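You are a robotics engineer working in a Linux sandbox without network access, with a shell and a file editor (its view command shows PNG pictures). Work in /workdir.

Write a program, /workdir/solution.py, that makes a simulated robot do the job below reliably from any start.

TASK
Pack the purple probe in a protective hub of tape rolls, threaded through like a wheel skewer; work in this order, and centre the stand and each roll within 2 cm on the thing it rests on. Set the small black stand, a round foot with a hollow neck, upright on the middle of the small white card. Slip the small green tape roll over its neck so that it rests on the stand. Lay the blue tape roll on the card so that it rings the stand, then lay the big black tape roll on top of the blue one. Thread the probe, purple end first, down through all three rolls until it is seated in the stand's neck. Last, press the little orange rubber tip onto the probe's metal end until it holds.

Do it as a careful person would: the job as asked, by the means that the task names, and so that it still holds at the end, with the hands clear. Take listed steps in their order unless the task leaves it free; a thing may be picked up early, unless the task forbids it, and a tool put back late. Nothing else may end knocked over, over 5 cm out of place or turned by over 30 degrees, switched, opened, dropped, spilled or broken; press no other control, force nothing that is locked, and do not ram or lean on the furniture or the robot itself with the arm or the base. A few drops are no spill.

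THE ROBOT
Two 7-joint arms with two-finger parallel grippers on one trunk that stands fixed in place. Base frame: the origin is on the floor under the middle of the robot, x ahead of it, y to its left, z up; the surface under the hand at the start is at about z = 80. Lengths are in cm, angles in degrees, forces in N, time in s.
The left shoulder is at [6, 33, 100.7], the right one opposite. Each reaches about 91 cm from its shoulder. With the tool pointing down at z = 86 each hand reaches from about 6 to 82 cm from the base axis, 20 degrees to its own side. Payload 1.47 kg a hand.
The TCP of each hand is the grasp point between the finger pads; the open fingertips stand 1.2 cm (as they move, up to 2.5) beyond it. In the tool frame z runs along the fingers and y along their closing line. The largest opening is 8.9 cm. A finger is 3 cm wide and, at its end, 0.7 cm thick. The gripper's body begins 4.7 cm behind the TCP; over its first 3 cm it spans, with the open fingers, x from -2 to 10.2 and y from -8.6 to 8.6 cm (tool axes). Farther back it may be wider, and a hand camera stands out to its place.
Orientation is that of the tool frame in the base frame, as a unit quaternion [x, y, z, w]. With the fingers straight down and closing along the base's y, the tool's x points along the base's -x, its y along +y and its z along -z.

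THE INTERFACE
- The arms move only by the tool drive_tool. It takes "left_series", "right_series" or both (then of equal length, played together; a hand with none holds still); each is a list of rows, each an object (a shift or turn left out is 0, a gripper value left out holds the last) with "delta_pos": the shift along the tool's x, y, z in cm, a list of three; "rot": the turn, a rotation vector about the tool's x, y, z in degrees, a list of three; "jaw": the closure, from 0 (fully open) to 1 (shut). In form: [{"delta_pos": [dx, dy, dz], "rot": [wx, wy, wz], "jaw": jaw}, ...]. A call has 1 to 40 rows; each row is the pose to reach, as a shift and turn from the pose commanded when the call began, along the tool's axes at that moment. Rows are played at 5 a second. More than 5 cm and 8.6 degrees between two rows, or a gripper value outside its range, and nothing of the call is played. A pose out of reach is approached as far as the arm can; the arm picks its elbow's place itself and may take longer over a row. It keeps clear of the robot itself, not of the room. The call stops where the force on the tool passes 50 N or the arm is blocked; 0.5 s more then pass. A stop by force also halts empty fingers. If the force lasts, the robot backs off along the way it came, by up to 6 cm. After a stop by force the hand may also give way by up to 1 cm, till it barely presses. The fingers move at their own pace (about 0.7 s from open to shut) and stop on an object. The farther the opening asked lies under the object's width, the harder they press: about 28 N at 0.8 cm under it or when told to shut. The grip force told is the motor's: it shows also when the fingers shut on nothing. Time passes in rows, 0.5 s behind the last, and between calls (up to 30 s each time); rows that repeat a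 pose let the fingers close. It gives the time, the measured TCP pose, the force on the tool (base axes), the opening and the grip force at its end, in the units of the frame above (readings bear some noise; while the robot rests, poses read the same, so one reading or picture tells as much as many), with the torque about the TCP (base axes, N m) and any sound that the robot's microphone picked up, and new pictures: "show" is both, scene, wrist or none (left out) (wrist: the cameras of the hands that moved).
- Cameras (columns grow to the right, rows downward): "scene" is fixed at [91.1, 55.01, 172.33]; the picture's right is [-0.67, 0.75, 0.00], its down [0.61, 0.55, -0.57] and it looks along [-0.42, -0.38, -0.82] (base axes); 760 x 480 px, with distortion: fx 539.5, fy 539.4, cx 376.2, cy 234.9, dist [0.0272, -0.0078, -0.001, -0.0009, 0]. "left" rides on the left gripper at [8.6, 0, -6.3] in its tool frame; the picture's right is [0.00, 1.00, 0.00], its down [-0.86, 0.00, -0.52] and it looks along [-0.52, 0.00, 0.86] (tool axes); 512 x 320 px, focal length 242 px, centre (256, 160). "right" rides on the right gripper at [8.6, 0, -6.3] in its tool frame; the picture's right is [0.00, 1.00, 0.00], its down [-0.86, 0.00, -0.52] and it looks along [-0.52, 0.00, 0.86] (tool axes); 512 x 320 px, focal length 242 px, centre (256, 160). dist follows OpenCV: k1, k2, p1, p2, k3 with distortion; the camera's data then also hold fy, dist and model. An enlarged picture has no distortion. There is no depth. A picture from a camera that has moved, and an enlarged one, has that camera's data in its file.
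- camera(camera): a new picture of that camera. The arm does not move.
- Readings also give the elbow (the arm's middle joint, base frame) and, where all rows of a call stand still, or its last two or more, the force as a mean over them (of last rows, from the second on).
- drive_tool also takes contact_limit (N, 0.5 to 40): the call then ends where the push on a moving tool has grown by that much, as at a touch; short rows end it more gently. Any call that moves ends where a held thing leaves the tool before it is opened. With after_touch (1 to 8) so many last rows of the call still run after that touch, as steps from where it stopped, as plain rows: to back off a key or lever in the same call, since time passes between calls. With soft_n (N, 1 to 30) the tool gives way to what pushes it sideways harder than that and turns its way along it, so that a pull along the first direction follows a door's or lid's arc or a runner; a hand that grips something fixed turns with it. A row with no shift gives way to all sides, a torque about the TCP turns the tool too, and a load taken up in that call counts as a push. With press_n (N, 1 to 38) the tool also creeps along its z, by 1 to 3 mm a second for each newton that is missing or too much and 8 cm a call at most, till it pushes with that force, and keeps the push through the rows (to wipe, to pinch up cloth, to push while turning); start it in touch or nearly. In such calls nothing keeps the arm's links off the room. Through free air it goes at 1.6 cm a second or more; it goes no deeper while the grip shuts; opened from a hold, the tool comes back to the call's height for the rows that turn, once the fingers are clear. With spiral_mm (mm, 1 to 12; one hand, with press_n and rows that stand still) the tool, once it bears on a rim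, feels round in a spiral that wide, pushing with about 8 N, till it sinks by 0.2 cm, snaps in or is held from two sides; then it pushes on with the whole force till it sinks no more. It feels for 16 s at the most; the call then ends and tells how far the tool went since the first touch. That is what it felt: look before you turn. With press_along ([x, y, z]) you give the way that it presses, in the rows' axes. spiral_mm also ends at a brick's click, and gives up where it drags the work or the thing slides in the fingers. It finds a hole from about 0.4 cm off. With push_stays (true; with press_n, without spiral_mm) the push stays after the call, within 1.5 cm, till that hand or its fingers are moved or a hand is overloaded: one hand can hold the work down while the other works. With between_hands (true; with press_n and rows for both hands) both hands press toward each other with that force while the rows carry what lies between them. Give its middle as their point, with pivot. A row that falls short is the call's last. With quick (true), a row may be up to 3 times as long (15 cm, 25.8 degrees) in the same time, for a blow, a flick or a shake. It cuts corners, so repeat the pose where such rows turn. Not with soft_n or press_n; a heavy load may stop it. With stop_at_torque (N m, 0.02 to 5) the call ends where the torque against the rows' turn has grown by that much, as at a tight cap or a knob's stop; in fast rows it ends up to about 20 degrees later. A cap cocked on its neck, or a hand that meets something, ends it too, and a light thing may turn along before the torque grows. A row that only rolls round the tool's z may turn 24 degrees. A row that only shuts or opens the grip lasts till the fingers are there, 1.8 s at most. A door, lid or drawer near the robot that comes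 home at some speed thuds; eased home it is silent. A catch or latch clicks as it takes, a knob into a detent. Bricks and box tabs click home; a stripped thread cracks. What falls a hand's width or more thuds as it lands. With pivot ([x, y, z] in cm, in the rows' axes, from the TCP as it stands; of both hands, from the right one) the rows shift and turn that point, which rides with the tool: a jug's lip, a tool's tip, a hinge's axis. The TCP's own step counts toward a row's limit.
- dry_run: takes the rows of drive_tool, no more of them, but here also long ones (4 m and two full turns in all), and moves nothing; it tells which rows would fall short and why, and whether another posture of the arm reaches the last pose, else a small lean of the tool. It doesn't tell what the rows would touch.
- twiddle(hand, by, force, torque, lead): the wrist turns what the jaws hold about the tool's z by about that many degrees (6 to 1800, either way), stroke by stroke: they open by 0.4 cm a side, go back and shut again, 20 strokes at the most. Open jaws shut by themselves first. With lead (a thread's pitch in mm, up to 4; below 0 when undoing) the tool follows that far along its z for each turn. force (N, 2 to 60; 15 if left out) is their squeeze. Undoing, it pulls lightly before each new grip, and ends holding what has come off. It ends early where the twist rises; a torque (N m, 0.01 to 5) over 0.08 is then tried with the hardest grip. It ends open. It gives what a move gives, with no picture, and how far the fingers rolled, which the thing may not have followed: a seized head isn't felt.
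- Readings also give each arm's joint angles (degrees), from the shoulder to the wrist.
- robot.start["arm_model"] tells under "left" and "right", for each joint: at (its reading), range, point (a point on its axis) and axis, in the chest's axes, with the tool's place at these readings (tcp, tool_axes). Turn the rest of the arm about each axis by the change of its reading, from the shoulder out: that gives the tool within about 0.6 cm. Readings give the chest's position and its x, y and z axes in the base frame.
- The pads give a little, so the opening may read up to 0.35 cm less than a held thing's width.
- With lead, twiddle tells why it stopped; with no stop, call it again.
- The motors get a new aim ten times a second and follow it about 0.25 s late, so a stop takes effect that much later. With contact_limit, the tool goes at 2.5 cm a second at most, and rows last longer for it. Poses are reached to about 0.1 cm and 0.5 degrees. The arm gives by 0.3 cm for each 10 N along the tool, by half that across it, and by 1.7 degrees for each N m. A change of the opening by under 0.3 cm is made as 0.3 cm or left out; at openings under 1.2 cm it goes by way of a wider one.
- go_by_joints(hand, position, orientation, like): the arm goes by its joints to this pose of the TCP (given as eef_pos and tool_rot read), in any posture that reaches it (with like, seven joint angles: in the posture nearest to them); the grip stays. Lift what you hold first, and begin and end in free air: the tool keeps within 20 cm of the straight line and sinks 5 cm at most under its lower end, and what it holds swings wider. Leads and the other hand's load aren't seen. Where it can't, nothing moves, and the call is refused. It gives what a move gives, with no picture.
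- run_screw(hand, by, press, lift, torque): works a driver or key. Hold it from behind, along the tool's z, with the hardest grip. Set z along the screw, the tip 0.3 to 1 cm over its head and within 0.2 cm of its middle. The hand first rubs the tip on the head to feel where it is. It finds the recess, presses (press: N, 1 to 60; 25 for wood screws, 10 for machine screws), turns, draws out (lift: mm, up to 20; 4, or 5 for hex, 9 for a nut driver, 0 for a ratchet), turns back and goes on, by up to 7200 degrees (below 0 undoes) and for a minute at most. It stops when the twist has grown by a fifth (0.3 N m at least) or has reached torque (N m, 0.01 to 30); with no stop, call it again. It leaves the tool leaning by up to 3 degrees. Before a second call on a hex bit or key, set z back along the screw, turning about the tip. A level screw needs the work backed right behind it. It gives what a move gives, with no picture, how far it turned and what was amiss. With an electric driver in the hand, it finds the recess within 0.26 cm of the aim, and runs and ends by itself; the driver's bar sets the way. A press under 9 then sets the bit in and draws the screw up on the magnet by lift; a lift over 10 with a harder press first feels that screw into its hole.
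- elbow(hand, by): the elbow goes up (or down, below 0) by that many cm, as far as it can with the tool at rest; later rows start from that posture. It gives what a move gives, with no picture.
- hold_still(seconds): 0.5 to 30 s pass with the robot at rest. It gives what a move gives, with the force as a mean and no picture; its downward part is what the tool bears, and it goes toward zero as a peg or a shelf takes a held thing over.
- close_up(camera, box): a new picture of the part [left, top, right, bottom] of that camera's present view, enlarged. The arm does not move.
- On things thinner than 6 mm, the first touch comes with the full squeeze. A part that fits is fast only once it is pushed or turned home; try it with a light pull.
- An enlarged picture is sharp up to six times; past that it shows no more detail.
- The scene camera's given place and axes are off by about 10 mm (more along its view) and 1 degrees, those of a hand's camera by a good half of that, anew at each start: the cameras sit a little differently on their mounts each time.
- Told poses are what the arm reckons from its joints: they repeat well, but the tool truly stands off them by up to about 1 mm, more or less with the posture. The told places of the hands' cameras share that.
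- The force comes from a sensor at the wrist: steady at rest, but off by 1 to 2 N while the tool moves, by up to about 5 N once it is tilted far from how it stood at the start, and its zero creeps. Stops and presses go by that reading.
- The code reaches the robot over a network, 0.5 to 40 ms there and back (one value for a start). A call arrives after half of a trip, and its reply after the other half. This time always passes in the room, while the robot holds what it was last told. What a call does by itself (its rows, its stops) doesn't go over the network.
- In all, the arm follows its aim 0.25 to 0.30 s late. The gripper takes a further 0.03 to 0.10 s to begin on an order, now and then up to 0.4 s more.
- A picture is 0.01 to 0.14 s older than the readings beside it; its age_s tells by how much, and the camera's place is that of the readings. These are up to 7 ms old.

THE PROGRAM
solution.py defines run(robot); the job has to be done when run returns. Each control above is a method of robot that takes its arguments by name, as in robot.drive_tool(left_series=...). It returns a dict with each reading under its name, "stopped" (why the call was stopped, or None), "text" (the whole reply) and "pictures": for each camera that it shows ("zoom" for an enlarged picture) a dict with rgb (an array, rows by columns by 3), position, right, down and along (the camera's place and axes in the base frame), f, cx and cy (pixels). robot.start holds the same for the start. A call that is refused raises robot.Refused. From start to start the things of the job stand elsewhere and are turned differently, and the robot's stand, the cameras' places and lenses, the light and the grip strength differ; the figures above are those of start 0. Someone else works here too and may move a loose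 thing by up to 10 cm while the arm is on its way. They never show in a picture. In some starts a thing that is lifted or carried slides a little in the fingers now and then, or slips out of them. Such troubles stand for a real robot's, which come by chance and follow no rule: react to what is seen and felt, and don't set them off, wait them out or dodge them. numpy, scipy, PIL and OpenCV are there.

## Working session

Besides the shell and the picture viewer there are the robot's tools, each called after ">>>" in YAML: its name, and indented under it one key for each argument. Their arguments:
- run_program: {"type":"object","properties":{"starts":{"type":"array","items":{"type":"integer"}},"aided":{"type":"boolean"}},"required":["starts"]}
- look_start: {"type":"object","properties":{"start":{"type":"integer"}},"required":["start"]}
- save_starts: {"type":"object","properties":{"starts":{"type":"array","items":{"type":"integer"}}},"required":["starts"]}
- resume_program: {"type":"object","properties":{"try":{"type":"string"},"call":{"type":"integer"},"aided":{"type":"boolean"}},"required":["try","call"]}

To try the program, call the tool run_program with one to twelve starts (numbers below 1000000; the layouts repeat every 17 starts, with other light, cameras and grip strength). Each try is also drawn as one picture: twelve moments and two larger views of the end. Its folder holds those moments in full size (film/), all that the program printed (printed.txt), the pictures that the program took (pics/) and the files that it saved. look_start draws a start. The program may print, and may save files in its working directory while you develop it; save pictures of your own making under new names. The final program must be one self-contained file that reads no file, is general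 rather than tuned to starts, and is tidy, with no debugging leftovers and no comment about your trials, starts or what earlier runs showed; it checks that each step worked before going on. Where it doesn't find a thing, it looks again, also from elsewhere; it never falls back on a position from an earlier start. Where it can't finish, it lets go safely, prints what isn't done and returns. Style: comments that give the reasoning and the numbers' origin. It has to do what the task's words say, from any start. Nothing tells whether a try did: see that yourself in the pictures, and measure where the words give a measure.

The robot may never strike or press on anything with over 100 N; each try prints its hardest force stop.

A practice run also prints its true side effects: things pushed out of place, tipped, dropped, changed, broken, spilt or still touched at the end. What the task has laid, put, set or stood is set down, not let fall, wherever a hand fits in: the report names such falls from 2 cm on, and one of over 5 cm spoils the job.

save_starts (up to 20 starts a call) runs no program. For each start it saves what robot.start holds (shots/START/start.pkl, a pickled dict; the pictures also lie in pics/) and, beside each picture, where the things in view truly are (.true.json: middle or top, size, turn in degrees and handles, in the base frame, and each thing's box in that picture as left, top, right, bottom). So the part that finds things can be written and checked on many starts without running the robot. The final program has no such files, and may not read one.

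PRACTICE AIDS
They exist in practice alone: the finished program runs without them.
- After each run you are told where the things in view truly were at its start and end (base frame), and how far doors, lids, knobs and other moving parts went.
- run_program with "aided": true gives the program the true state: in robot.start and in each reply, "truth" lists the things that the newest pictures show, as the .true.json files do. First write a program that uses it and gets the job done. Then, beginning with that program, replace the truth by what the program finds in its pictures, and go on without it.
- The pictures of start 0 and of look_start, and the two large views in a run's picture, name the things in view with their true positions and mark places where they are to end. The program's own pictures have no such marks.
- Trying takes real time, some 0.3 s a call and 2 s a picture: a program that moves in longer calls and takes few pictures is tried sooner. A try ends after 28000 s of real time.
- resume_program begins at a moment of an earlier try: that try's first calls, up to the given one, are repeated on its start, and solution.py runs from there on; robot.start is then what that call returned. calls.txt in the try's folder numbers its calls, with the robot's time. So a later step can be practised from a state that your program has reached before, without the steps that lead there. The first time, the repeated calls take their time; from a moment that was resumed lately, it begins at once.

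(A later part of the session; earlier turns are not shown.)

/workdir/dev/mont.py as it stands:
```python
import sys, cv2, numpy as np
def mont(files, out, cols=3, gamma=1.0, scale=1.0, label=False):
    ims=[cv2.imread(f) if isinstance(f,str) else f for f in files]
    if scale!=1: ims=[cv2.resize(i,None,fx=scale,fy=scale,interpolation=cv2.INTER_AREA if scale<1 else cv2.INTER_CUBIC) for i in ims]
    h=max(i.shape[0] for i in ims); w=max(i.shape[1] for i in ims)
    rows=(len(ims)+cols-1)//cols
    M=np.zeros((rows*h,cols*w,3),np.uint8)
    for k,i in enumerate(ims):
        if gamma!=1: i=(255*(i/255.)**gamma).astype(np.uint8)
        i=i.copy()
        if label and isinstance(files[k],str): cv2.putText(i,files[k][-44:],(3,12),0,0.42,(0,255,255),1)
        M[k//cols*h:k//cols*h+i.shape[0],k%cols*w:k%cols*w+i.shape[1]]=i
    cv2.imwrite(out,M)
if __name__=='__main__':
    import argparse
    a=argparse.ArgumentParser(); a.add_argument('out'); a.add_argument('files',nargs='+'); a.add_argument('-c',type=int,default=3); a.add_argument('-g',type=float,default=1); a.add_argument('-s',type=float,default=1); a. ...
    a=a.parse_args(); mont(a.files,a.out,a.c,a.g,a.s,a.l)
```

```bash
cd /workdir; cat dev/src/e_arm.py dev/src/f_cell.py
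```

```text
# ---------------------------------------------------------------------------- the arms

OPEN = 8.9  # the largest opening


class Setback(Exception):
    """An attempt came to nothing; a fresh look may put it right."""


def finger_reach(width):
    """How far the fingertips stand beyond the TCP; the linkage draws them back as it opens."""
    return np.interp(width, [1.8, 2.7, 4.4, 6.2, 7.6, OPEN], [2.5, 2.47, 2.37, 2.05, 1.7, 1.22])


def finger_boxes(width):
    """Pad, rib, link and knuckle of both fingers, in the tool frame."""
    y, z = width / 2, finger_reach(width)
    parts = [(y + 0.7, z - 0.8, z), (y + 1.3, z - 4.3, z - 0.8), (y + 3, z - 6.3, z - 3.8),
             (min(y + 5.3, 8.8), -10, z - 6.3)]
    return [[(-1.5, min(side * y, side * back), z0), (1.5, max(side * y, side * back), z1)]
            for back, z0, z1 in parts for side in (1, -1)]


# Palm, motor housing, cable box and camera, in the tool frame.
BODY_BOXES = [[(-2.4, -5.3, -8), (2.4, 5.3, -4.7)], [(-4, -5.3, -24), (4, 5.3, -8)],
              [(-5.8, -1.5, -12.8), (-3.3, 1.5, -8.2)], [(2, -2.5, -10), (11.2, 2.5, -5)]]


def hand_skin(width):
    """Points about 1.5 cm apart on the surface of the hand."""
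    skin = []
    for low, high in np.array(finger_boxes(width) + BODY_BOXES):
        lines = [np.linspace(a, b, int((b - a) // 1.8) + 2) for a, b in zip(low, high)]
        grid = np.stack(np.meshgrid(*lines), -1).reshape(-1, 3)
        skin.append(grid[np.any((grid == low) | (grid == high), axis=1)])
    return np.vstack(skin)


def between(start, goal, step, long_way=False):
    """Poses along a straight line, at most `step` and 7 degrees apart (a row allows 5 and 8.6)."""
    (yaw, lean), (goal_yaw, goal_lean) = yaw_and_lean(start.R), yaw_and_lean(goal.R)
    turn = wrap(goal_yaw - yaw)
    turn -= 360 * np.sign(turn) * long_way
    count = int(max(norm(goal.p - start.p) / step, np.hypot(turn, norm(goal_lean - lean)) / 7)) + 1
    return [Pose(start.p + t * (goal.p - start.p), attitude(yaw + t * turn) @ rot(lean + t * (goal_lean - lean)))
            for t in np.arange(1, count + 1) / count]


class Arm:
    """One arm with its gripper and its camera."""

    def __init__(self, job, name):
        self.job, self.name, self.side = job, name, 1 if name == "left" else -1
        start = job.robot.start
        model, chest = start["arm_model"][name], np.array(start["chest position"])
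        self.model_angles, self.limits = np.array(model["at"]), np.array(model["range"])
        self.model_points, self.model_axes = np.array(model["point"]) + chest, unit(np.array(model["axis"]))
        self.model_tool = Pose(model["tcp"] + chest, Rotation.from_matrix(np.transpose(model["tool_axes"])).as_matrix())
        self.lens = start["pictures"][name]
        self.gains = white_balance(self.lens["rgb"])
        self.camera_seat = self.pose.inverse @ told_pose(self.lens)
        self.mount = Pose()
        self.load = None  # the thing in the fingers
        self.grip = None  # its pose in the tool frame

    def reading(self, name):
        return np.array(self.job.reply[f"{self.name}_{name}"], float)

    @property
    def pose(self):
        return Pose(self.reading("eef_pos"), Rotation.from_quat(self.reading("tool_rot")).as_matrix())

    @property
    def width(self):
        return float(self.reading("width"))

    # -- kinematics

    def forward(self, joints):
        """The tool's pose at these joint angles, and its motion per radian of each joint."""
        carried, points, axes = Pose(), [], []
        for point, axis, change in zip(self.model_points, self.model_axes, joints - self.model_angles):
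            points.append(carried.to_world(point))
            axes.append(carried.R @ axis)
            turn = rot(axis * change)
            carried = carried @ Pose(point - turn @ point, turn)
        tool = carried @ self.model_tool
        return tool, np.c_[np.cross(axes, tool.p - np.array(points)), 20 * np.array(axes)].T

    def solve(self, pose, joints, free=range(7)):
        """The joint angles that reach the pose by the least change from these, or None.

        With all joints free this is how the arm itself follows rows.
        """
        joints, free = np.array(joints, float), list(free)
        for _ in range(25):
            tool, slopes = self.forward(joints)
            miss = np.r_[pose.p - tool.p, 20 * cv2.Rodrigues(pose.R @ tool.R.T)[0].ravel()]
            if norm(miss) < 0.15:
                return joints
            slopes = slopes[:, free]
            change = np.degrees(np.linalg.solve(slopes.T @ slopes + np.eye(len(free)), slopes.T @ miss))
            joints[free] += change * min(1, 25 / np.abs(change).max())
        return None

    def posture(self, pose):
        """The joint angles that reach the pose with the elbow up (third joint at 0), or None."""
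        bearing = heading(pose.along(-25) - self.model_points[0])
        roll = self.side * (yaw_and_lean(pose.R)[0] - bearing) - 180
        joints = self.solve(pose, [-self.side * bearing, 0, 0, 100, 0, 80, roll], free=[0, 1, 3, 4, 5, 6])
        return None if joints is None else wrap(joints)

    def strain(self, joints):
        """0 for an easy posture. It grows as the elbow straightens or folds tight, as the wrist
        straightens, and toward the ends of the joints' ranges."""
        if joints is None or np.any(np.abs(joints - self.limits.mean(1)) > np.diff(self.limits)[:, 0] / 2 - 3):
            return np.inf
        excess = [(55 - joints[3]) / 15, (joints[3] - 145) / 20, (35 - joints[5]) / 25, (joints[5] - 150) / 15,
                  (abs(joints[4]) - 100) / 40, (abs(joints[6]) - 125) / 25]
        return float(np.sum(np.maximum(excess, 0) ** 2))

    def follow(self, path, joints=None):
        """The joint angles in which these rows would end, or None if the arm can't keep to them."""
        joints = self.reading("joint angles") if joints is None else joints
        for pose in path:
            joints = self.solve(pose, joints)
            if self.strain(joints) == np.inf:
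                return None
        return joints

    # -- moving

    def drive(self, path, **options):
        """Play these poses as rows. Tells whether that went through without a stop."""
        for first in range(0, len(path), 40):
            base = self.pose.inverse
            rows = [{"delta_pos": (base @ pose).p.tolist(), "rot": rotvec((base @ pose).R).tolist()}
                    for pose in path[first:first + 40]]
            self.job.reply = self.job.robot.drive_tool(**{f"{self.name}_series": rows}, **options)
            self.check_load()
            if self.job.reply["stopped"]:
                return False
        return True

    def line(self, goal, step=1.5, **options):
        return self.drive(between(self.pose, goal, step), **options)

    def feel(self, goal, force):
        """Creep toward the goal till something pushes back that hard. Tells whether it did."""
        return not self.line(goal, step=0.25, contact_limit=force)

    def swing_to(self, goal):
        """Go by the joints, which also brings the elbow back up."""
        joints = self.posture(goal)
        like = {} if joints is None else {"like": joints.tolist()}
        try:
            self.job.reply = self.job.robot.go_by_joints(
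                hand=self.name, position=goal.p.tolist(),
                orientation=Rotation.from_matrix(goal.R).as_quat().tolist(), **like)
        except self.job.robot.Refused as refusal:
            raise Setback(f"the {self.name} arm finds no way") from refusal
        self.check_load()

    def jaw(self, width):
        rows = [{"jaw": float(np.clip(1 - width / OPEN, 0, 1))}] * 2
        self.job.reply = self.job.robot.drive_tool(**{f"{self.name}_series": rows})

    def check_load(self):
        """Fingers that are told to shut close up as soon as their load is gone."""
        if self.load and self.width < self.load.grip.width - 0.7:
            thing, self.load = self.load, None
            thing.pose = None
            self.job.lost_at = self.pose.p
            raise Setback(f"the {thing.name} slipped out of the fingers")

    # -- seeing

    def own_blockers(self, tool):
        fingers = [(Solid(boxes=finger_boxes(self.width)), tool)]
        return fingers + ([(self.load.solid, tool @ self.grip)] if self.load else [])

    def camera(self, tool):
        """The hand's camera as it would be with the tool at that pose."""
        return Camera(tool @ self.camera_seat @ self.mount, self.lens, self.own_blockers(tool) + self.job.solids())

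    def aimed_at(self, point, R, distance, off_axis=25.0):
        """The tool pose that puts the point that far from the camera, and that many degrees from
        the fingers' direction. The picture's middle is at 31, and the fingers begin at 39."""
        return Pose(point - R @ (self.camera_seat.p + distance * rot([0, -off_axis, 0]) @ UP), R)

    def snap(self, points=None):
        """A picture, enlarged around these points if any are given."""
        camera, robot = self.camera(self.pose), self.job.robot
        zoom = 1
        if points is not None:
            pixels = np.clip(camera.project(points), 0, camera.size)
            low, high = pixels.min(0), pixels.max(0)
            margin = 0.7 * camera.scale(points.mean(0))
            zoom = min(6, (camera.size / (high - low + 2 * margin)).min())
        if zoom < 1.2:
            picture = robot.camera(camera=self.name)["pictures"][self.name]
        else:
            size = camera.size / zoom
            corner = np.clip((low + high - size) / 2, 0, camera.size - size)
            box = np.r_[corner, corner + size].round().astype(int).tolist()
            picture = robot.close_up(camera=self.name, box=box)["pictures"]["zoom"]
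        return View(picture, self.gains, self.mount, camera.blockers)


# ---------------------------------------------------------------------------- the work cell

# How far a first guess may be off (three shifts, three turns) for a thing that rests flat on a
# known level, and for one that may lie anyhow.
RESTING = [1.5, 1.5, 0.02, 0.05, 0.05, 6]
LOOSE = [1.5, 1.5, 1.5, 12, 12, 12]
SEEN = 0.6  # share of an outline that must lie on edges; chance gives about a third
BENCH_LOW, BENCH_HIGH = np.array([28.0, -70.0]), np.array([84.0, 70.0])  # what the hands can reach
MARGIN = 1.5  # room kept to everything on the way


class Stuck(Exception):
    """The job can't go on."""


class Cell:
    """What is known of the bench, and the looking and moving that rest on it."""

    def __init__(self, robot):
        self.robot, self.reply = robot, robot.start
        self.things = make_things()
        self.card, self.stand, self.green, self.blue, self.black, self.probe, self.tip = self.things
        self.arms = self.left, self.right = Arm(self, "left"), Arm(self, "right")
        self.table = 80.0  # as told; the first camera calibration measures it
        self.fixtures = []
        self.lost_at = None

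    # -- room

    def solids(self, skip=()):
        held = [arm.load for arm in self.arms]
        return self.fixtures + [(thing.solid, thing.pose) for thing in self.things
                                if thing.pose and thing not in held and thing not in skip]

    def room(self, points, skip=()):
        """The least distance of these points from the fixtures and the things; the card lies flat."""
        points = points[points[:, 2] < max(self.table + 20, points[:, 2].min() + 3)]
        return min([solid.distance(pose.to_local(points)).min()
                    for solid, pose in self.solids((self.card, *skip))], default=np.inf)

    def skin(self, arm):
        skin = hand_skin(arm.width)
        return np.vstack([skin, arm.grip.to_world(arm.load.skin)]) if arm.load else skin

    def route(self, arm, goal):
        """Rows that go up, across and down, no higher than needed; None if the arm has no such way.

        Going across, an empty hand stays over anything that may be loose on the bench, and a load
        over the flat things. Near its ends the way may be as tight as the ends are.
        """
        start, skin = arm.pose, self.skin(arm)
        floor = self.table + (3.0 if arm.load else 7.0)
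        ends = [(end.p, self.room(end.to_world(skin))) for end in (start, goal)]

        def roomy(pose):
            needed = min([MARGIN] + [room - 0.1 + 0.1 * norm(pose.p - p) for p, room in ends])
            return self.room(pose.to_world(skin)) >= needed

        short = norm(goal.p - start.p) < 6 and norm(rotvec(start.R.T @ goal.R)) < 20
        for height in min(start.p[2], goal.p[2]) + np.array([0, 1, 2, 3, 4.5, 6, 8, 10, 13, 16, 20]):
            over_start, over_goal = (end + max(height - end.p[2], 0) * UP for end in (start, goal))
            ways = []
            for long_way in (False, True):
                across = between(over_start, over_goal, 2.5, long_way)
                path = [*between(start, over_start, 2)[:40 * (height > start.p[2])], *across,
                        *between(over_goal, goal, 2)[:40 * (height > goal.p[2])]]
                high = short or all(pose.to_world(skin)[:, 2].min() >= floor for pose in across[:-1])
                if high and all(map(roomy, path)) and arm.follow(path) is not None:
                    return path
        return None

    def park(self, arm):
        """Take the hand out to its own side, beside the bench's front edge."""
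        rest = Pose([30, 48 * arm.side, 108], attitude(110 * arm.side))
        if norm(arm.pose.p - rest.p) > 2:
            self.rise(arm)
            arm.swing_to(rest)

    def rise(self, arm):
        """Up to where a move by the joints, which may sag 5 cm, stays clear of everything."""
        here = arm.pose
        if here.p[2] < self.table + 24:
            clear = Pose([min(here.p[0], 55), here.p[1], self.table + 26], here.R)
            arm.drive(self.route(arm, clear) or between(here, clear, 2))

    def travel(self, arm, goal):
        """Bring the hand to a pose in free air."""
        other = self.arms[arm is self.left]
        if other.side * (other.pose.p[1] - goal.p[1]) < 60:
            self.park(other)
        path = self.route(arm, goal)
        if path is None:
            self.rise(arm)
            height = max(goal.p[2], self.table + 26)
            arm.swing_to(Pose([min(goal.p[0], 58), goal.p[1], height], goal.R))
            path = self.route(arm, goal)
        if path is None or not arm.drive(path) or norm(arm.pose.p - goal.p) > 1:
            raise Setback(f"the {arm.name} hand did not get where it should")

    # -- finding things

    def confirm(self, arm, thing, seed):
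        """Measure the thing in a close picture if it is about where the seed says."""
        view = arm.snap(seed.to_world(thing.points))
        resting, loose = (fit(thing, seed, [view], slack) for slack in (RESTING, LOOSE))
        pose, share = loose if loose[1] > resting[1] + 0.12 else resting
        if share > SEEN:
            thing.pose = pose
        return share > SEEN

    def spot(self, arm, thing, view):
        """Pick the thing out of a wide picture, and confirm it."""
        if thing is self.card:
            seeds = card_seeds(view, BENCH_LOW, BENCH_HIGH, self.table)
        elif thing is self.probe:
            seeds = probe_seeds(thing, view, self.table)
        elif thing is self.tip:
            seeds = tip_seeds(thing, view, self.table)
        else:
            seeds = [seed for seed in ring_seeds(thing, view, BENCH_LOW, BENCH_HIGH, self.table)
                     if view.shows(seed.to_world(thing.outlines[0].points), thing.solid).mean() > 0.5][:8]
        ranked = sorted((fit(thing, seed, [view], RESTING) for seed in seeds), key=lambda found: -found[1])
        return any(self.confirm(arm, thing, pose) for pose, share in ranked[:3] if share > 0.3)

    def look(self, arm, thing):
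        """Measure the thing from where the hand is: where it was, or else anywhere in view."""
        return bool(thing.pose and self.confirm(arm, thing, thing.pose)) or self.spot(arm, thing, arm.snap())

    def lookouts(self, near=None):
        """Move a hand from one high view of the bench to the next, and yield it at each."""
        places = [(62, 22), (62, -22), (46, 0), (48, 42), (48, -42)]
        if near is not None:
            places = [np.clip(near[:2], (42, -50), (64, 50))] + sorted(places, key=lambda p: norm(p - near[:2]))
        for yaw, tilt, distance in ((180, 31, 38), (90, 15, 32), (270, 15, 32)):
            for x, y in places:
                arm = self.left if y >= 0 else self.right
                pose = arm.aimed_at(np.array([x, y, self.table]), attitude(yaw, tilt), distance, off_axis=31)
                if arm.strain(arm.posture(pose)) < 4:
                    self.travel(arm, pose)
                    yield arm

    def search(self, thing, near=None):
        """Look all over the bench for a thing that isn't where it was."""
        thing.pose = None
        if not any(self.look(arm, thing) for arm in self.lookouts(near)):
            raise Stuck(f"the {thing.name} is nowhere to be seen")

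    def find_fixtures(self, view):
        """Place the bench's fixtures by the stop knob, the only red disc 4 cm across."""
        for points in patches(view, "red", self.table + KNOB_HEIGHT, 8, 18):
            middle = points.mean(0)
            if norm(points - middle).max() < 2.7 and np.all(middle[:2] < BENCH_HIGH + 5):
                foot = middle - KNOB_HEIGHT * UP
                self.fixtures = [(solid, pose + foot) for solid, pose in FIXTURES]

    def survey(self):
        """Calibrate both cameras, then find the fixtures and every thing."""
        if not any(self.look(arm, self.card) for arm in self.arms):
            self.search(self.card)
        self.calibrate(self.right, table_slack=0.2)
        self.calibrate(self.left, table_slack=0.01)
        for arm in self.lookouts():
            if not self.fixtures:
                self.find_fixtures(arm.snap())
            missing = [thing for thing in self.things if not thing.pose]
            if self.fixtures and missing:
                view = arm.snap()
                missing = [thing for thing in missing if not self.spot(arm, thing, view)]
            if self.fixtures and not missing:
                return
        if not self.fixtures:
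            raise Stuck("the bench's fixtures could not be placed")

    # -- calibrating

    def card_edges(self, arm):
        """The card's edges in a picture, whatever the error of the camera's told pose."""
        view, slack = arm.snap(), [1, 1, 1, 2, 2, 2]
        for seed in [self.card.pose] + card_seeds(view, BENCH_LOW, BENCH_HIGH, self.table):
            pose, share = fit(self.card, fit(self.card, seed, [view], slack, reach=1.5)[0], [view], slack)
            if share > SEEN:
                if norm(pose.p - self.card.pose.p) > 3:
                    self.card.pose = Pose([*pose.p[:2], self.table], rot([0, 0, heading(pose.R[:, 0])]))
                places, planes, _, clear = find_edges(self.card, pose, view, 0.15)
                true = (np.abs(np.sum(planes * (places - view.pose.p), axis=1)) < 0.06) & (clear > 0.9)
                return view.told, pose.to_local(places[true]), planes[true] @ view.pose.R
        return None

    def calibrate(self, arm, table_slack):
        """Find how the camera truly sits on the hand: so that it sees one card from every side.

        Turns about the upright give its place across the tool, tilts its place along the tool,
        and two heights part its direction from its place. The fingertips stay 9 cm up.
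        """
        for _ in range(3):
            middle, sightings = self.card.pose.p, []
            easy_yaw = heading(middle - arm.model_points[0]) + 180
            for turn, tilt, height in ((-100, 0, 24), (-100, 25, 14), (-100, 0, 10), (0, 0, 10), (100, 0, 10),
                                       (100, 25, 14), (100, 0, 24)):
                R = attitude(easy_yaw + arm.side * turn, tilt)
                pose = Pose(middle - R[:, 2] * height, R)
                if arm.strain(arm.posture(pose)) < 4:
                    self.travel(arm, pose)
                    sightings.append(self.card_edges(arm))
            sightings = [sighting for sighting in sightings if sighting]

            def unpack(x):
                return Pose(x[:3], rot(x[3:6])), Pose(self.card.pose.p + x[6:9], rot([0, 0, x[9]]) @ self.card.pose.R)

            def misses(x):
                mount, card = unpack(x)
                return np.concatenate([np.sum(planes * (told @ mount).to_local(card.to_world(places)), axis=1)
                                       for told, places, planes in sightings])

            # The mount is off by some 0.6 cm and 0.6 degrees. A picture's 70 places share the arm's
            # error of 0.05 cm, so each weighs a quarter.
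            if len(sightings) >= 4:
                x = least_squares(lambda x: np.r_[misses(x) / 0.2, x[:6] / 0.6, x[8] / table_slack], np.zeros(10)).x
                if misses(x).std() < 0.07:
                    arm.mount, self.card.pose = unpack(x)
                    self.table = self.card.pose.p[2]
                    return
            self.search(self.card, middle)
        raise Stuck(f"the {arm.name} camera could not be calibrated")
```

```bash
cd /workdir; cat dev/src/g_job.py; cat dev/hook.py dev/build.py dev/tools.py
```

```text
# ---------------------------------------------------------------------------- the job

TOUCH = 3.0  # a push that is felt for sure: the reading is off by 1 to 2 N while the tool moves
WELL = 0.8  # height of the floor of the stand's neck
SPIGOT = 1.0  # how far the probe's end goes into the rubber tip
TRIES = 6


class Job(Cell):
    """Picking, placing, and the steps of the job."""

    def __init__(self, robot):
        super().__init__(robot)
        self.busy = self.left  # the arm that last handled a thing
        self.taken_from = None

    # -- picking

    def grasps(self, thing):
        """Tool poses in which the thing can be held, with what each costs beyond reach and room."""
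        grip, pose = thing.grip, thing.pose
        reach = finger_reach(grip.width)
        if angle(pose.axis, UP) > 55:
            # A thing on its side is taken with the camera toward its upper end and the hand leaning
            # that way, so that the hand slopes down, camera on top, once the thing is upright. It
            # lies in the pads' lowest corner, which then stays 0.15 cm over the bench.
            slope = 90 - angle(pose.axis, UP)
            for tilt in (-25, -33):
                R = attitude(heading(pose.axis) + 180, tilt)
                lowest = pose.along(grip.height)[2] - self.table - 0.15
                inset = np.array([0.9, 0, 0.3]) * min(lowest / ((R @ [0.9, 0, 0.3]) @ -UP), 2)
                yield Pose(pose.along(grip.height) - R @ ([1.5, 0, reach] - inset), R), abs(tilt + 25 - slope) / 20
            return
        for yaw, tilt, side in product(range(0, 360, 15), grip.tilts, {grip.offset, -grip.offset}):
            R = swing(UP, pose.axis) @ attitude(yaw, tilt)
            yield Pose(pose.along(grip.height) - R @ [0, side, reach - 1.15], R), abs(tilt) / 60

    def cheapest(self, options, skip=()):
        """The best of (arm, tool poses, skin, cost, result) by reach, room and turn of the hand."""
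        rated = []
        for arm, poses, skin, cost, result in options:
            cost += norm(rotvec(arm.pose.R.T @ poses[0].R)) / 400
            room = min(self.room(pose.to_world(skin), skip) for pose in poses)
            if room > 0.15:
                rated.append((cost + 3 * max(1 - room / 2.5, 0) ** 2, arm, poses, result))
        best = np.inf, None
        for cost, arm, poses, result in sorted(rated, key=lambda option: option[0]):
            if cost < best[0]:
                cost += max(arm.strain(arm.posture(pose)) for pose in poses)
                best = min(best, (cost, result), key=lambda option: option[0])
        if best[1] is None:
            raise Setback("there is no room for the hand")
        return best[1]

    def plan_grasp(self, thing, goal):
        """Choose the arm and the grasp; the arm has to reach the goal as well."""
        options = []
        for opening, penalty in ((thing.grip.opening, 0), (thing.grip.width + 1.0, 1)):
            skin = hand_skin(opening)
            for arm, (tool, cost) in product(self.arms, self.grasps(thing)):
                far = max(norm((place - arm.model_points[0])[:2]) for place in (tool.p, goal))
                poses = [tool, tool + -3 * tool.axis, tool + -9 * tool.axis]
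                options.append((arm, poses, skin, cost + penalty + far / 15, (arm, tool, opening)))
        return self.cheapest(options, skip=[thing])

    def pick(self, thing, goal):
        """Take the thing and lift it off. It is measured from afar and again with the fingers
        just over it, since someone may move it meanwhile."""
        for _ in range(TRIES):
            if not thing.pose:
                self.search(thing, self.lost_at)
            planned = thing.pose
            arm, tool, opening = self.plan_grasp(thing, goal)
            self.busy, grasp = arm, planned.inverse @ tool
            above = (thing.pose.to_world(thing.points) @ -tool.axis).max() + tool.along(2.5) @ tool.axis
            self.travel(arm, tool + -(8 + thing.radius / 2) * tool.axis)
            arm.jaw(opening)
            for back in (min(above + 0.8, 5), None):
                if not self.look(arm, thing):
                    self.lost_at, thing.pose = planned.p, None
                    break
                if norm(thing.middle() - thing.middle(planned)) > 1.5 or angle(thing.pose.axis, planned.axis) > 12:
                    break
                tool = thing.pose @ grasp
                if back:
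                    arm.line(tool + -back * tool.axis, contact_limit=5)
                elif self.grab(arm, thing, tool):
                    return arm
            self.back_off(arm)
        raise Stuck(f"the {thing.name} could not be taken")

    def grab(self, arm, thing, tool):
        """The last of the way by feel, shut, and check by the opening that the thing is held."""
        opening = arm.width
        if arm.feel(tool, 5) and norm(arm.pose.p - tool.p) > 0.4:
            return False
        arm.jaw(0)
        if abs(arm.width - thing.grip.width) > 0.4:
            arm.jaw(opening)
            return False
        arm.load, arm.grip, self.taken_from = thing, arm.pose.inverse @ thing.pose, thing.pose
        # Shutting has drawn the part between the pads to their middle.
        arm.grip.p[1] = np.sign(arm.grip.p[1]) * thing.grip.offset
        arm.drive(between(arm.pose, arm.pose + UP, 0.5) + between(arm.pose + UP, arm.pose + UP + -2 * tool.axis, 1))
        return True

    def back_off(self, arm, distance=9.0):
        """Draw the empty fingers straight back till the camera overlooks what they left."""
        here = arm.pose
        arm.line(here + -min(distance, max(self.table + 24 - here.p[2], 0) / -here.axis[2]) * here.axis)

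    # -- placing

    def holding(self, arm, base, yaw, axis=UP):
        """The tool pose that stands the load on that point, along that axis."""
        R = swing(UP, axis) @ attitude(yaw) @ swing(arm.grip.axis, -UP)
        return Pose(base - R @ arm.grip.p, R)

    def plan_yaw(self, arm, base, lift, hub):
        skin = hand_skin(arm.width + 1)
        options = [(arm, [self.holding(arm, base + up * UP, yaw) for up in (0, lift + 4)], skin, 0, [yaw])
                   for yaw in range(0, 360, 15)]
        return self.cheapest(options, skip=hub)[0]

    def look_in_hand(self, arm):
        """Measure how the load sits now. It can only slide along the pads and turn between them."""
        thing, tool = arm.load, arm.pose
        expected = tool @ arm.grip
        view = arm.snap(expected.to_world(thing.points))
        slack = [0.4, 0.05, 0.4, 1.5, 5, 1.5]
        pose, share = fit(thing, expected, [view], slack, axes=tool.R)
        if share < 0.8:
            for drop, turn in product((0, 0.8, 1.6), (0, -10, 10, -22, 22)):
                about_pads = Pose(tool.along(1.5) - drop * UP, tool.R @ rot([0, turn, 0])) @ Pose(tool.along(1.5), tool.R).inverse
                found = fit(thing, about_pads @ expected, [view], slack, axes=tool.R)
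                pose, share = found if found[1] > share + 0.05 else (pose, share)
        if share < 0.45:
            raise Setback(f"the {thing.name} is not to be made out in the fingers")
        arm.grip = tool.inverse @ pose

    def inspect_support(self, arm, support, hover):
        """Stop near the hover pose, where the load doesn't hide the support, and measure that."""
        skin = self.skin(arm)
        level = rot([0, 0, yaw_and_lean(hover.R)[0]])
        shifts = sorted(product((0, 3, 6, -3, -6), (0, 3, -3, 6, -6, 9, -9), (0, 3, 6)), key=lambda s: norm(np.array(s)))
        rated = []
        for pose in (hover + level @ shift for shift in shifts):
            camera = arm.camera(pose)
            places = trace(camera, support.pose.to_world(support.outlines[0].points), 24)[0]
            share = camera.shows(places, support.solid).mean()
            if self.room(pose.to_world(skin)) > 0.7 and arm.strain(arm.posture(pose)) < np.inf:
                rated.append((share, pose))
                if share > 0.9:
                    break
        self.travel(arm, max(rated, key=lambda option: option[0])[1] if rated else hover)
        if not self.look(arm, support):
            self.travel(arm, hover + 10 * UP)
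            if not self.look(arm, support):
                self.lost_at, support.pose = support.pose.p, None
                raise Setback(f"the {support.name} is not where it was")

    def hover(self, arm, support, seat, lift, hub):
        """Bring the load upright over its seat on the support, `lift` higher; gives the hand's yaw."""
        for _ in range(3):
            planned = support.pose
            yaw = self.plan_yaw(arm, planned.along(seat), lift, hub)
            self.inspect_support(arm, support, self.holding(arm, planned.along(seat) + lift * UP, yaw))
            if norm(support.pose.p - planned.p) < 1.5:
                break
        base = support.pose.along(seat) + lift * UP
        for _ in range(4):
            self.travel(arm, self.holding(arm, base, yaw))
            if arm.load is not self.stand:
                self.look_in_hand(arm)
            if norm((arm.pose @ arm.grip).p - base) < 0.8 and angle((arm.pose @ arm.grip).axis, UP) < 4:
                return yaw
        raise Setback(f"the {arm.load.name} keeps shifting in the fingers")

    def release(self, arm):
        """Open a little, so as to push nothing beside the fingers, and draw back."""
        thing, arm.load = arm.load, None
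        thing.pose = arm.pose @ arm.grip
        arm.jaw(arm.width + (0.7 if thing.grip.offset else 1.6))
        self.back_off(arm)

    def set_down(self, arm, support, seat, lift, hub, gap=0.4):
        """Lower the load onto its seat by feel; let go only if it touches no more than `gap` over it."""
        thing = arm.load
        for _ in range(4):
            yaw = self.hover(arm, support, seat, lift, hub)
            base = support.pose.along(seat)
            arm.line(self.holding(arm, base + lift * UP, yaw))
            touched = arm.feel(arm.pose + -(lift + 0.7) * UP, TOUCH)
            if touched and (arm.pose @ arm.grip).p[2] < base[2] + gap:
                self.release(arm)
                thing.pose = Pose([*thing.pose.p[:2], base[2]])
                return
            arm.line(self.holding(arm, base + lift * UP, yaw))
        raise Setback(f"the {thing.name} does not go down onto the {support.name}")

    def put_back(self, arm):
        """Set the load down again as it was found."""
        tool = self.taken_from @ arm.grip.inverse
        self.travel(arm, tool + 3.5 * UP)
        arm.feel(tool + -0.7 * UP, TOUCH)
        thing = arm.load
        self.release(arm)
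        thing.pose = self.taken_from

    # -- the steps

    def rests_on(self, thing, support, seat, off_centre, tilt=3.5):
        """Whether the thing is seen to rest on its seat, upright and centred."""
        arm = self.busy
        if not (thing.pose and self.look(arm, thing)):
            thing.pose = None
            return False
        miss = thing.pose.p - support.pose.along(seat)
        return norm(miss[:2]) < off_centre and abs(miss[2]) < 0.4 and angle(thing.pose.axis, UP) < tilt

    def attempt(self, action, check):
        """Repeat the action till the check holds, tidying up after each setback."""
        for _ in range(TRIES):
            try:
                if self.busy.load:
                    self.put_back(self.busy)
                action()
                if check():
                    return
            except Setback as setback:
                print(f"{setback}; trying again")
        raise Stuck("too many attempts came to nothing")

    def stack(self, thing, support, seat, lift, off_centre, gap=0.4, tilt=3.5):
        """Put the thing on the support's axis, `seat` over the support's base."""
        hub = self.things[:self.things.index(thing)]

        def action():
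            if not support.pose:
                self.search(support, self.lost_at)
            self.set_down(self.pick(thing, support.pose.p), support, seat, lift, hub, gap)

        self.attempt(action, lambda: self.rests_on(thing, support, seat, off_centre, tilt))

    def set_stand(self):
        self.stack(self.stand, self.card, seat=0.1, lift=3.0, off_centre=1.0)

    def slip_green(self):
        # Its core meets the foot's cone 1.3 cm up. It comes in 1 cm over the neck.
        self.stack(self.green, self.stand, seat=1.3, lift=5.2, off_centre=0.7, gap=0.6, tilt=8)

    def lay_blue(self):
        # No finger fits between the two rolls: the inner one lands on the green roll while the blue
        # one still has 1.5 cm to go.
        self.stack(self.blue, self.stand, seat=0.0, lift=6.5, off_centre=0.7, gap=1.9)

    def lay_black(self):
        self.stack(self.black, self.stand, seat=self.blue.height, lift=4.0, off_centre=1.0)

    def thread_probe(self):
        # It comes in 1 cm over the black roll, and may lean 5 degrees in the neck.
        self.stack(self.probe, self.stand, seat=WELL, lift=7.5, off_centre=0.6, gap=0.7, tilt=8)

    def press_tip(self):
        self.attempt(lambda: self.press_on(self.pick(self.tip, self.probe.pose.p)), self.tip_is_on)

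    def measure_probe(self, arm):
        """Measure the seated probe's upper half closely; its foot stays on the neck's floor."""
        upper = self.probe.points[self.probe.points[:, 2] > BARREL - 1]
        view = arm.snap(self.probe.pose.to_world(upper))
        pose, share = fit(self.probe, self.probe.pose, [view], [0.3, 0.3, 0.02, 2.5, 2.5, 0.1])
        if share < 0.45:
            raise Setback("the probe's end is not to be made out")
        self.probe.pose = pose

    def press_on(self, arm):
        """Line the held tip up over the probe's end, and push it home."""
        probe, hub = self.probe, self.things[:-1]
        yaw = self.plan_yaw(arm, probe.top(), 2, hub)
        for shift in (0, 0.12, -0.12, 0.24, -0.24):
            # From 1.8 cm over it the camera sees the probe's end past the tip.
            self.travel(arm, self.holding(arm, probe.top() + 1.8 * UP, yaw))
            self.measure_probe(arm)
            self.look_in_hand(arm)
            aim = probe.top() + shift * arm.pose.R[:, 0]
            for height in (0.8, 0.4):
                arm.line(self.holding(arm, aim + height * UP, yaw))
            arm.line(arm.pose + -3.5 * UP, step=0.15, contact_limit=13)
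            self.look_in_hand(arm)
            sunk = (probe.top() - (arm.pose @ arm.grip).p)[2]
            if sunk > SPIGOT - 0.3:
                arm.line(arm.pose + 0.8 * UP, step=0.3)
                self.release(arm)
                return
            arm.line(arm.pose + 2.5 * UP)
        raise Setback("the rubber tip does not go onto the probe")

    def tip_is_on(self):
        return self.rests_on(self.tip, self.probe, self.probe.height - SPIGOT, 0.6, tilt=15)

    def let_go(self):
        """Set down whatever is still held, and take both hands away."""
        for arm in self.arms:
            for action in ([self.put_back] if arm.load else []) + [self.park]:
                try:
                    action(arm)
                except Setback as setback:
                    print(setback)


def run(robot):
    job = Job(robot)
    steps = [("find the things", job.survey),
             ("set the stand on the card", job.set_stand),
             ("slip the green roll over its neck", job.slip_green),
             ("lay the blue roll round the stand", job.lay_blue),
             ("lay the black roll on the blue one", job.lay_black),
             ("seat the probe in the neck", job.thread_probe),
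             ("press the rubber tip onto the probe", job.press_tip)]
    try:
        while steps:
            steps[0][1]()
            print("done:", steps.pop(0)[0])
    except (Stuck, Setback, robot.Refused) as reason:
        print(f"Stopped: {reason}. Not done: {'; '.join(name for name, _ in steps)}.")
    job.let_go()


# ======================= development hook (not part of the final program)
import pickle as _pickle, time as _time
_NAMES=dict(zip(['card','stand','green roll','blue roll','black roll','probe','rubber tip'],['test log card','probe stand','insulating tape','masking tape','duct tape','touch probe','rubber tip']))
_S=dict(T={},n=0,job=None,fits=[],calls=0)
_log=open('log.txt','w')
def _p(*a): print('%6.1f'%(_S['job'].reply['time_s'] if _S['job'] else 0),'c%d'%_S['calls'],*a,file=_log,flush=True)
np.set_printoptions(suppress=True,precision=2,linewidth=200)
class _Robot:
    def __init__(s,r): s.r=r; s.start=r.start; s.Refused=r.Refused
    def __getattr__(s,k):
        f=getattr(s.r,k)
        def g(**kw):
            r=f(**kw); _S['calls']+=1
            for t in r.get('truth') or []: _S['T'][t['name']]=t
            if k in('drive_tool','go_by_joints'):
                h=kw.get('hand') or [x for x in kw if x.endswith('series')][0][:-7]; rows=kw.get(h+'_series',[])
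                print('%6.1f'%r['time_s'],'c%d'%_S['calls'],'    mv',h[0],len(rows),'lim=%s'%kw['contact_limit'] if 'contact_limit' in kw else '',np.array(r[h+'_eef_pos']),'w',r[h+'_width'],'F',np.array(r[h+'_force']).round(1),'J',np.array(r[h+'_joint angles']).round().astype(int),(r['stopped'] or '')[:100],file=_log,flush=True)
            return r
        return g
_snap=Arm.snap
def _snap2(s,points=None):
    v=_snap(s,points); _S['n']+=1; v.n=_S['n']; v.T=dict(_S['T']); v.tool=s.pose
    d=dict(rgb=np.clip(v.rgb/s.gains+.5,0,255).astype(np.uint8),gains=s.gains,pose=(v.pose.p,v.pose.R),f=v.focal,c=v.centre+.5,tool=(s.pose.p,s.pose.R),width=s.width,T=v.T,arm=s.name,
           blockers=[(b.boxes,b.tubes,p.p,p.R) for b,p in v.blockers])
    _pickle.dump(d,open('v%03d.pkl'%v.n,'wb')); return v
Arm.snap=_snap2
_fit=fit
def fit(thing,seed,views,slack,reach=0.6,axes=np.eye(3)):
    import sys
    pose,q=_fit(thing,seed,views,slack,reach,axes); who=sys._getframe(1).f_code.co_name
    if who=='<genexpr>': who=sys._getframe(2).f_code.co_name
    v=views[-1]; t=v.T.get(_NAMES[thing.name]); m=thing.middle(pose)
    _S['fits'].append(dict(n=v.n,name=thing.name,who=who,seed=(seed.p,seed.R),pose=(pose.p,pose.R),q=q,slack=list(slack),axes=axes))
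    if who not in('card_edges','spot','<lambda>','sorted') or 0:
        _p('  fit v%d'%v.n,who,thing.name,'q %.2f'%q,m,'tilt %.1f'%angle(pose.axis,UP),'moved',m-thing.middle(seed),('ERR %s ttilt %s'%(m-t['centre'],t.get('tilt'))) if t else '')
    return pose,q
def _trace(cls,name):
    f=getattr(cls,name)
    def g(s,*a,**k):
        _p('>',name,*[getattr(x,'name','') for x in a]); t=_time.process_time()
        try: r=f(s,*a,**k)
        except Exception as e: _p('<',name,'RAISED',repr(e)); raise
        if name in('calibrate',): _p('   mount',a[0].mount.p,rotvec(a[0].mount.R),'table %.2f'%s.table)
        if name=='plan_grasp': _p('   grasp',r[0].name,r[1].p,np.array(yaw_and_lean(r[1].R)[0]),yaw_and_lean(r[1].R)[1],r[2],'cpu %.1f'%(_time.process_time()-t))
        if name=='find_fixtures' and s.fixtures: _p('   knob',s.fixtures[0][1].p)
        if name in('rests_on','plan_yaw','grab'): _p('   ->',r)
        return r
    setattr(cls,name,g)
for _n in 'calibrate search find_fixtures plan_grasp pick grab plan_yaw inspect_support release set_down put_back rests_on press_on park'.split(): _trace(Job,_n)
_init=Job.__init__
def _init2(s,r): _init(s,r); _S['job']=s
Job.__init__=_init2
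_run=run
def run(robot):
    try: _run(_Robot(robot))
    finally: _pickle.dump(_S['fits'],open('fits.pkl','wb')); _log.close()
import glob,sys
src=''.join(open(f).read() for f in sorted(glob.glob('/workdir/dev/src/[a-y]_*.py')))
open('/workdir/dev/core.py','w').write(src)
if len(sys.argv)>1:
    extra=''.join(open(f).read() for f in sys.argv[1:] if f!='final')
    open('/workdir/solution.py','w').write(src+extra)
import sys; sys.path.insert(0,'/workdir/dev')
from core import *
import pickle, json, glob
from mont import mont
NAMES=dict(zip(['card','stand','green roll','blue roll','black roll','probe','rubber tip'],['test log card','probe stand','insulating tape','masking tape','duct tape','touch probe','rubber tip']))
def truth_pose(th,T):
    t=T[NAMES[th.name]]; c=np.array(t['centre'],float)
    if th.name=='probe' and t['tilt']>60: R=swing(UP,-X)
    else: R=rot([0,0,t['yaw'] if th.name=='card' else 0])
    return Pose(c-R[:,2]*th.height/2,R)
def overlay(view,items,zoom=2,gamma=0.7,reach=0.1,crop=True):
    im=np.clip(view.rgb[:,:,::-1],0,255); im=(255*(im/255)**gamma).astype(np.uint8)
    allp=np.vstack([view.project(p.to_world(o.points)) for th,p in items for o in th.outlines])
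    if crop:
        c=(allp.min(0)+allp.max(0))/2; h=max((allp.max(0)-allp.min(0)).max()*0.58,8); zoom=200/h
        M=np.array([[zoom,0,200-zoom*c[0]],[0,zoom,200-zoom*c[1]]]); size=(400,400)
    else:
        M=np.array([[zoom,0,0],[0,zoom,0.]]); size=tuple(int(v) for v in view.size*zoom)
    im=cv2.warpAffine(im,M,size,flags=cv2.INTER_CUBIC)
    for th,p in items:
        for o in th.outlines:
            pl,n=trace(view,p.to_world(o.points)); ok=view.shows(pl,but=th.solid)&(p.to_local(pl)[:,2]>o.root)
            for u,k in zip(view.project(pl)@M[:,:2].T+M[:,2],ok):
                if abs(u).max()<5000: cv2.circle(im,(int(u[0]*16),int(u[1]*16)),14,(0,255,255) if k else (0,0,255),-1,cv2.LINE_AA,4)
    return im
def label(im,*lines):
    for i,s in enumerate(lines): cv2.putText(im,s,(3,13+14*i),0,0.43,(0,0,0),3); cv2.putText(im,s,(3,13+14*i),0,0.43,(255,255,255),1)
    return im
```

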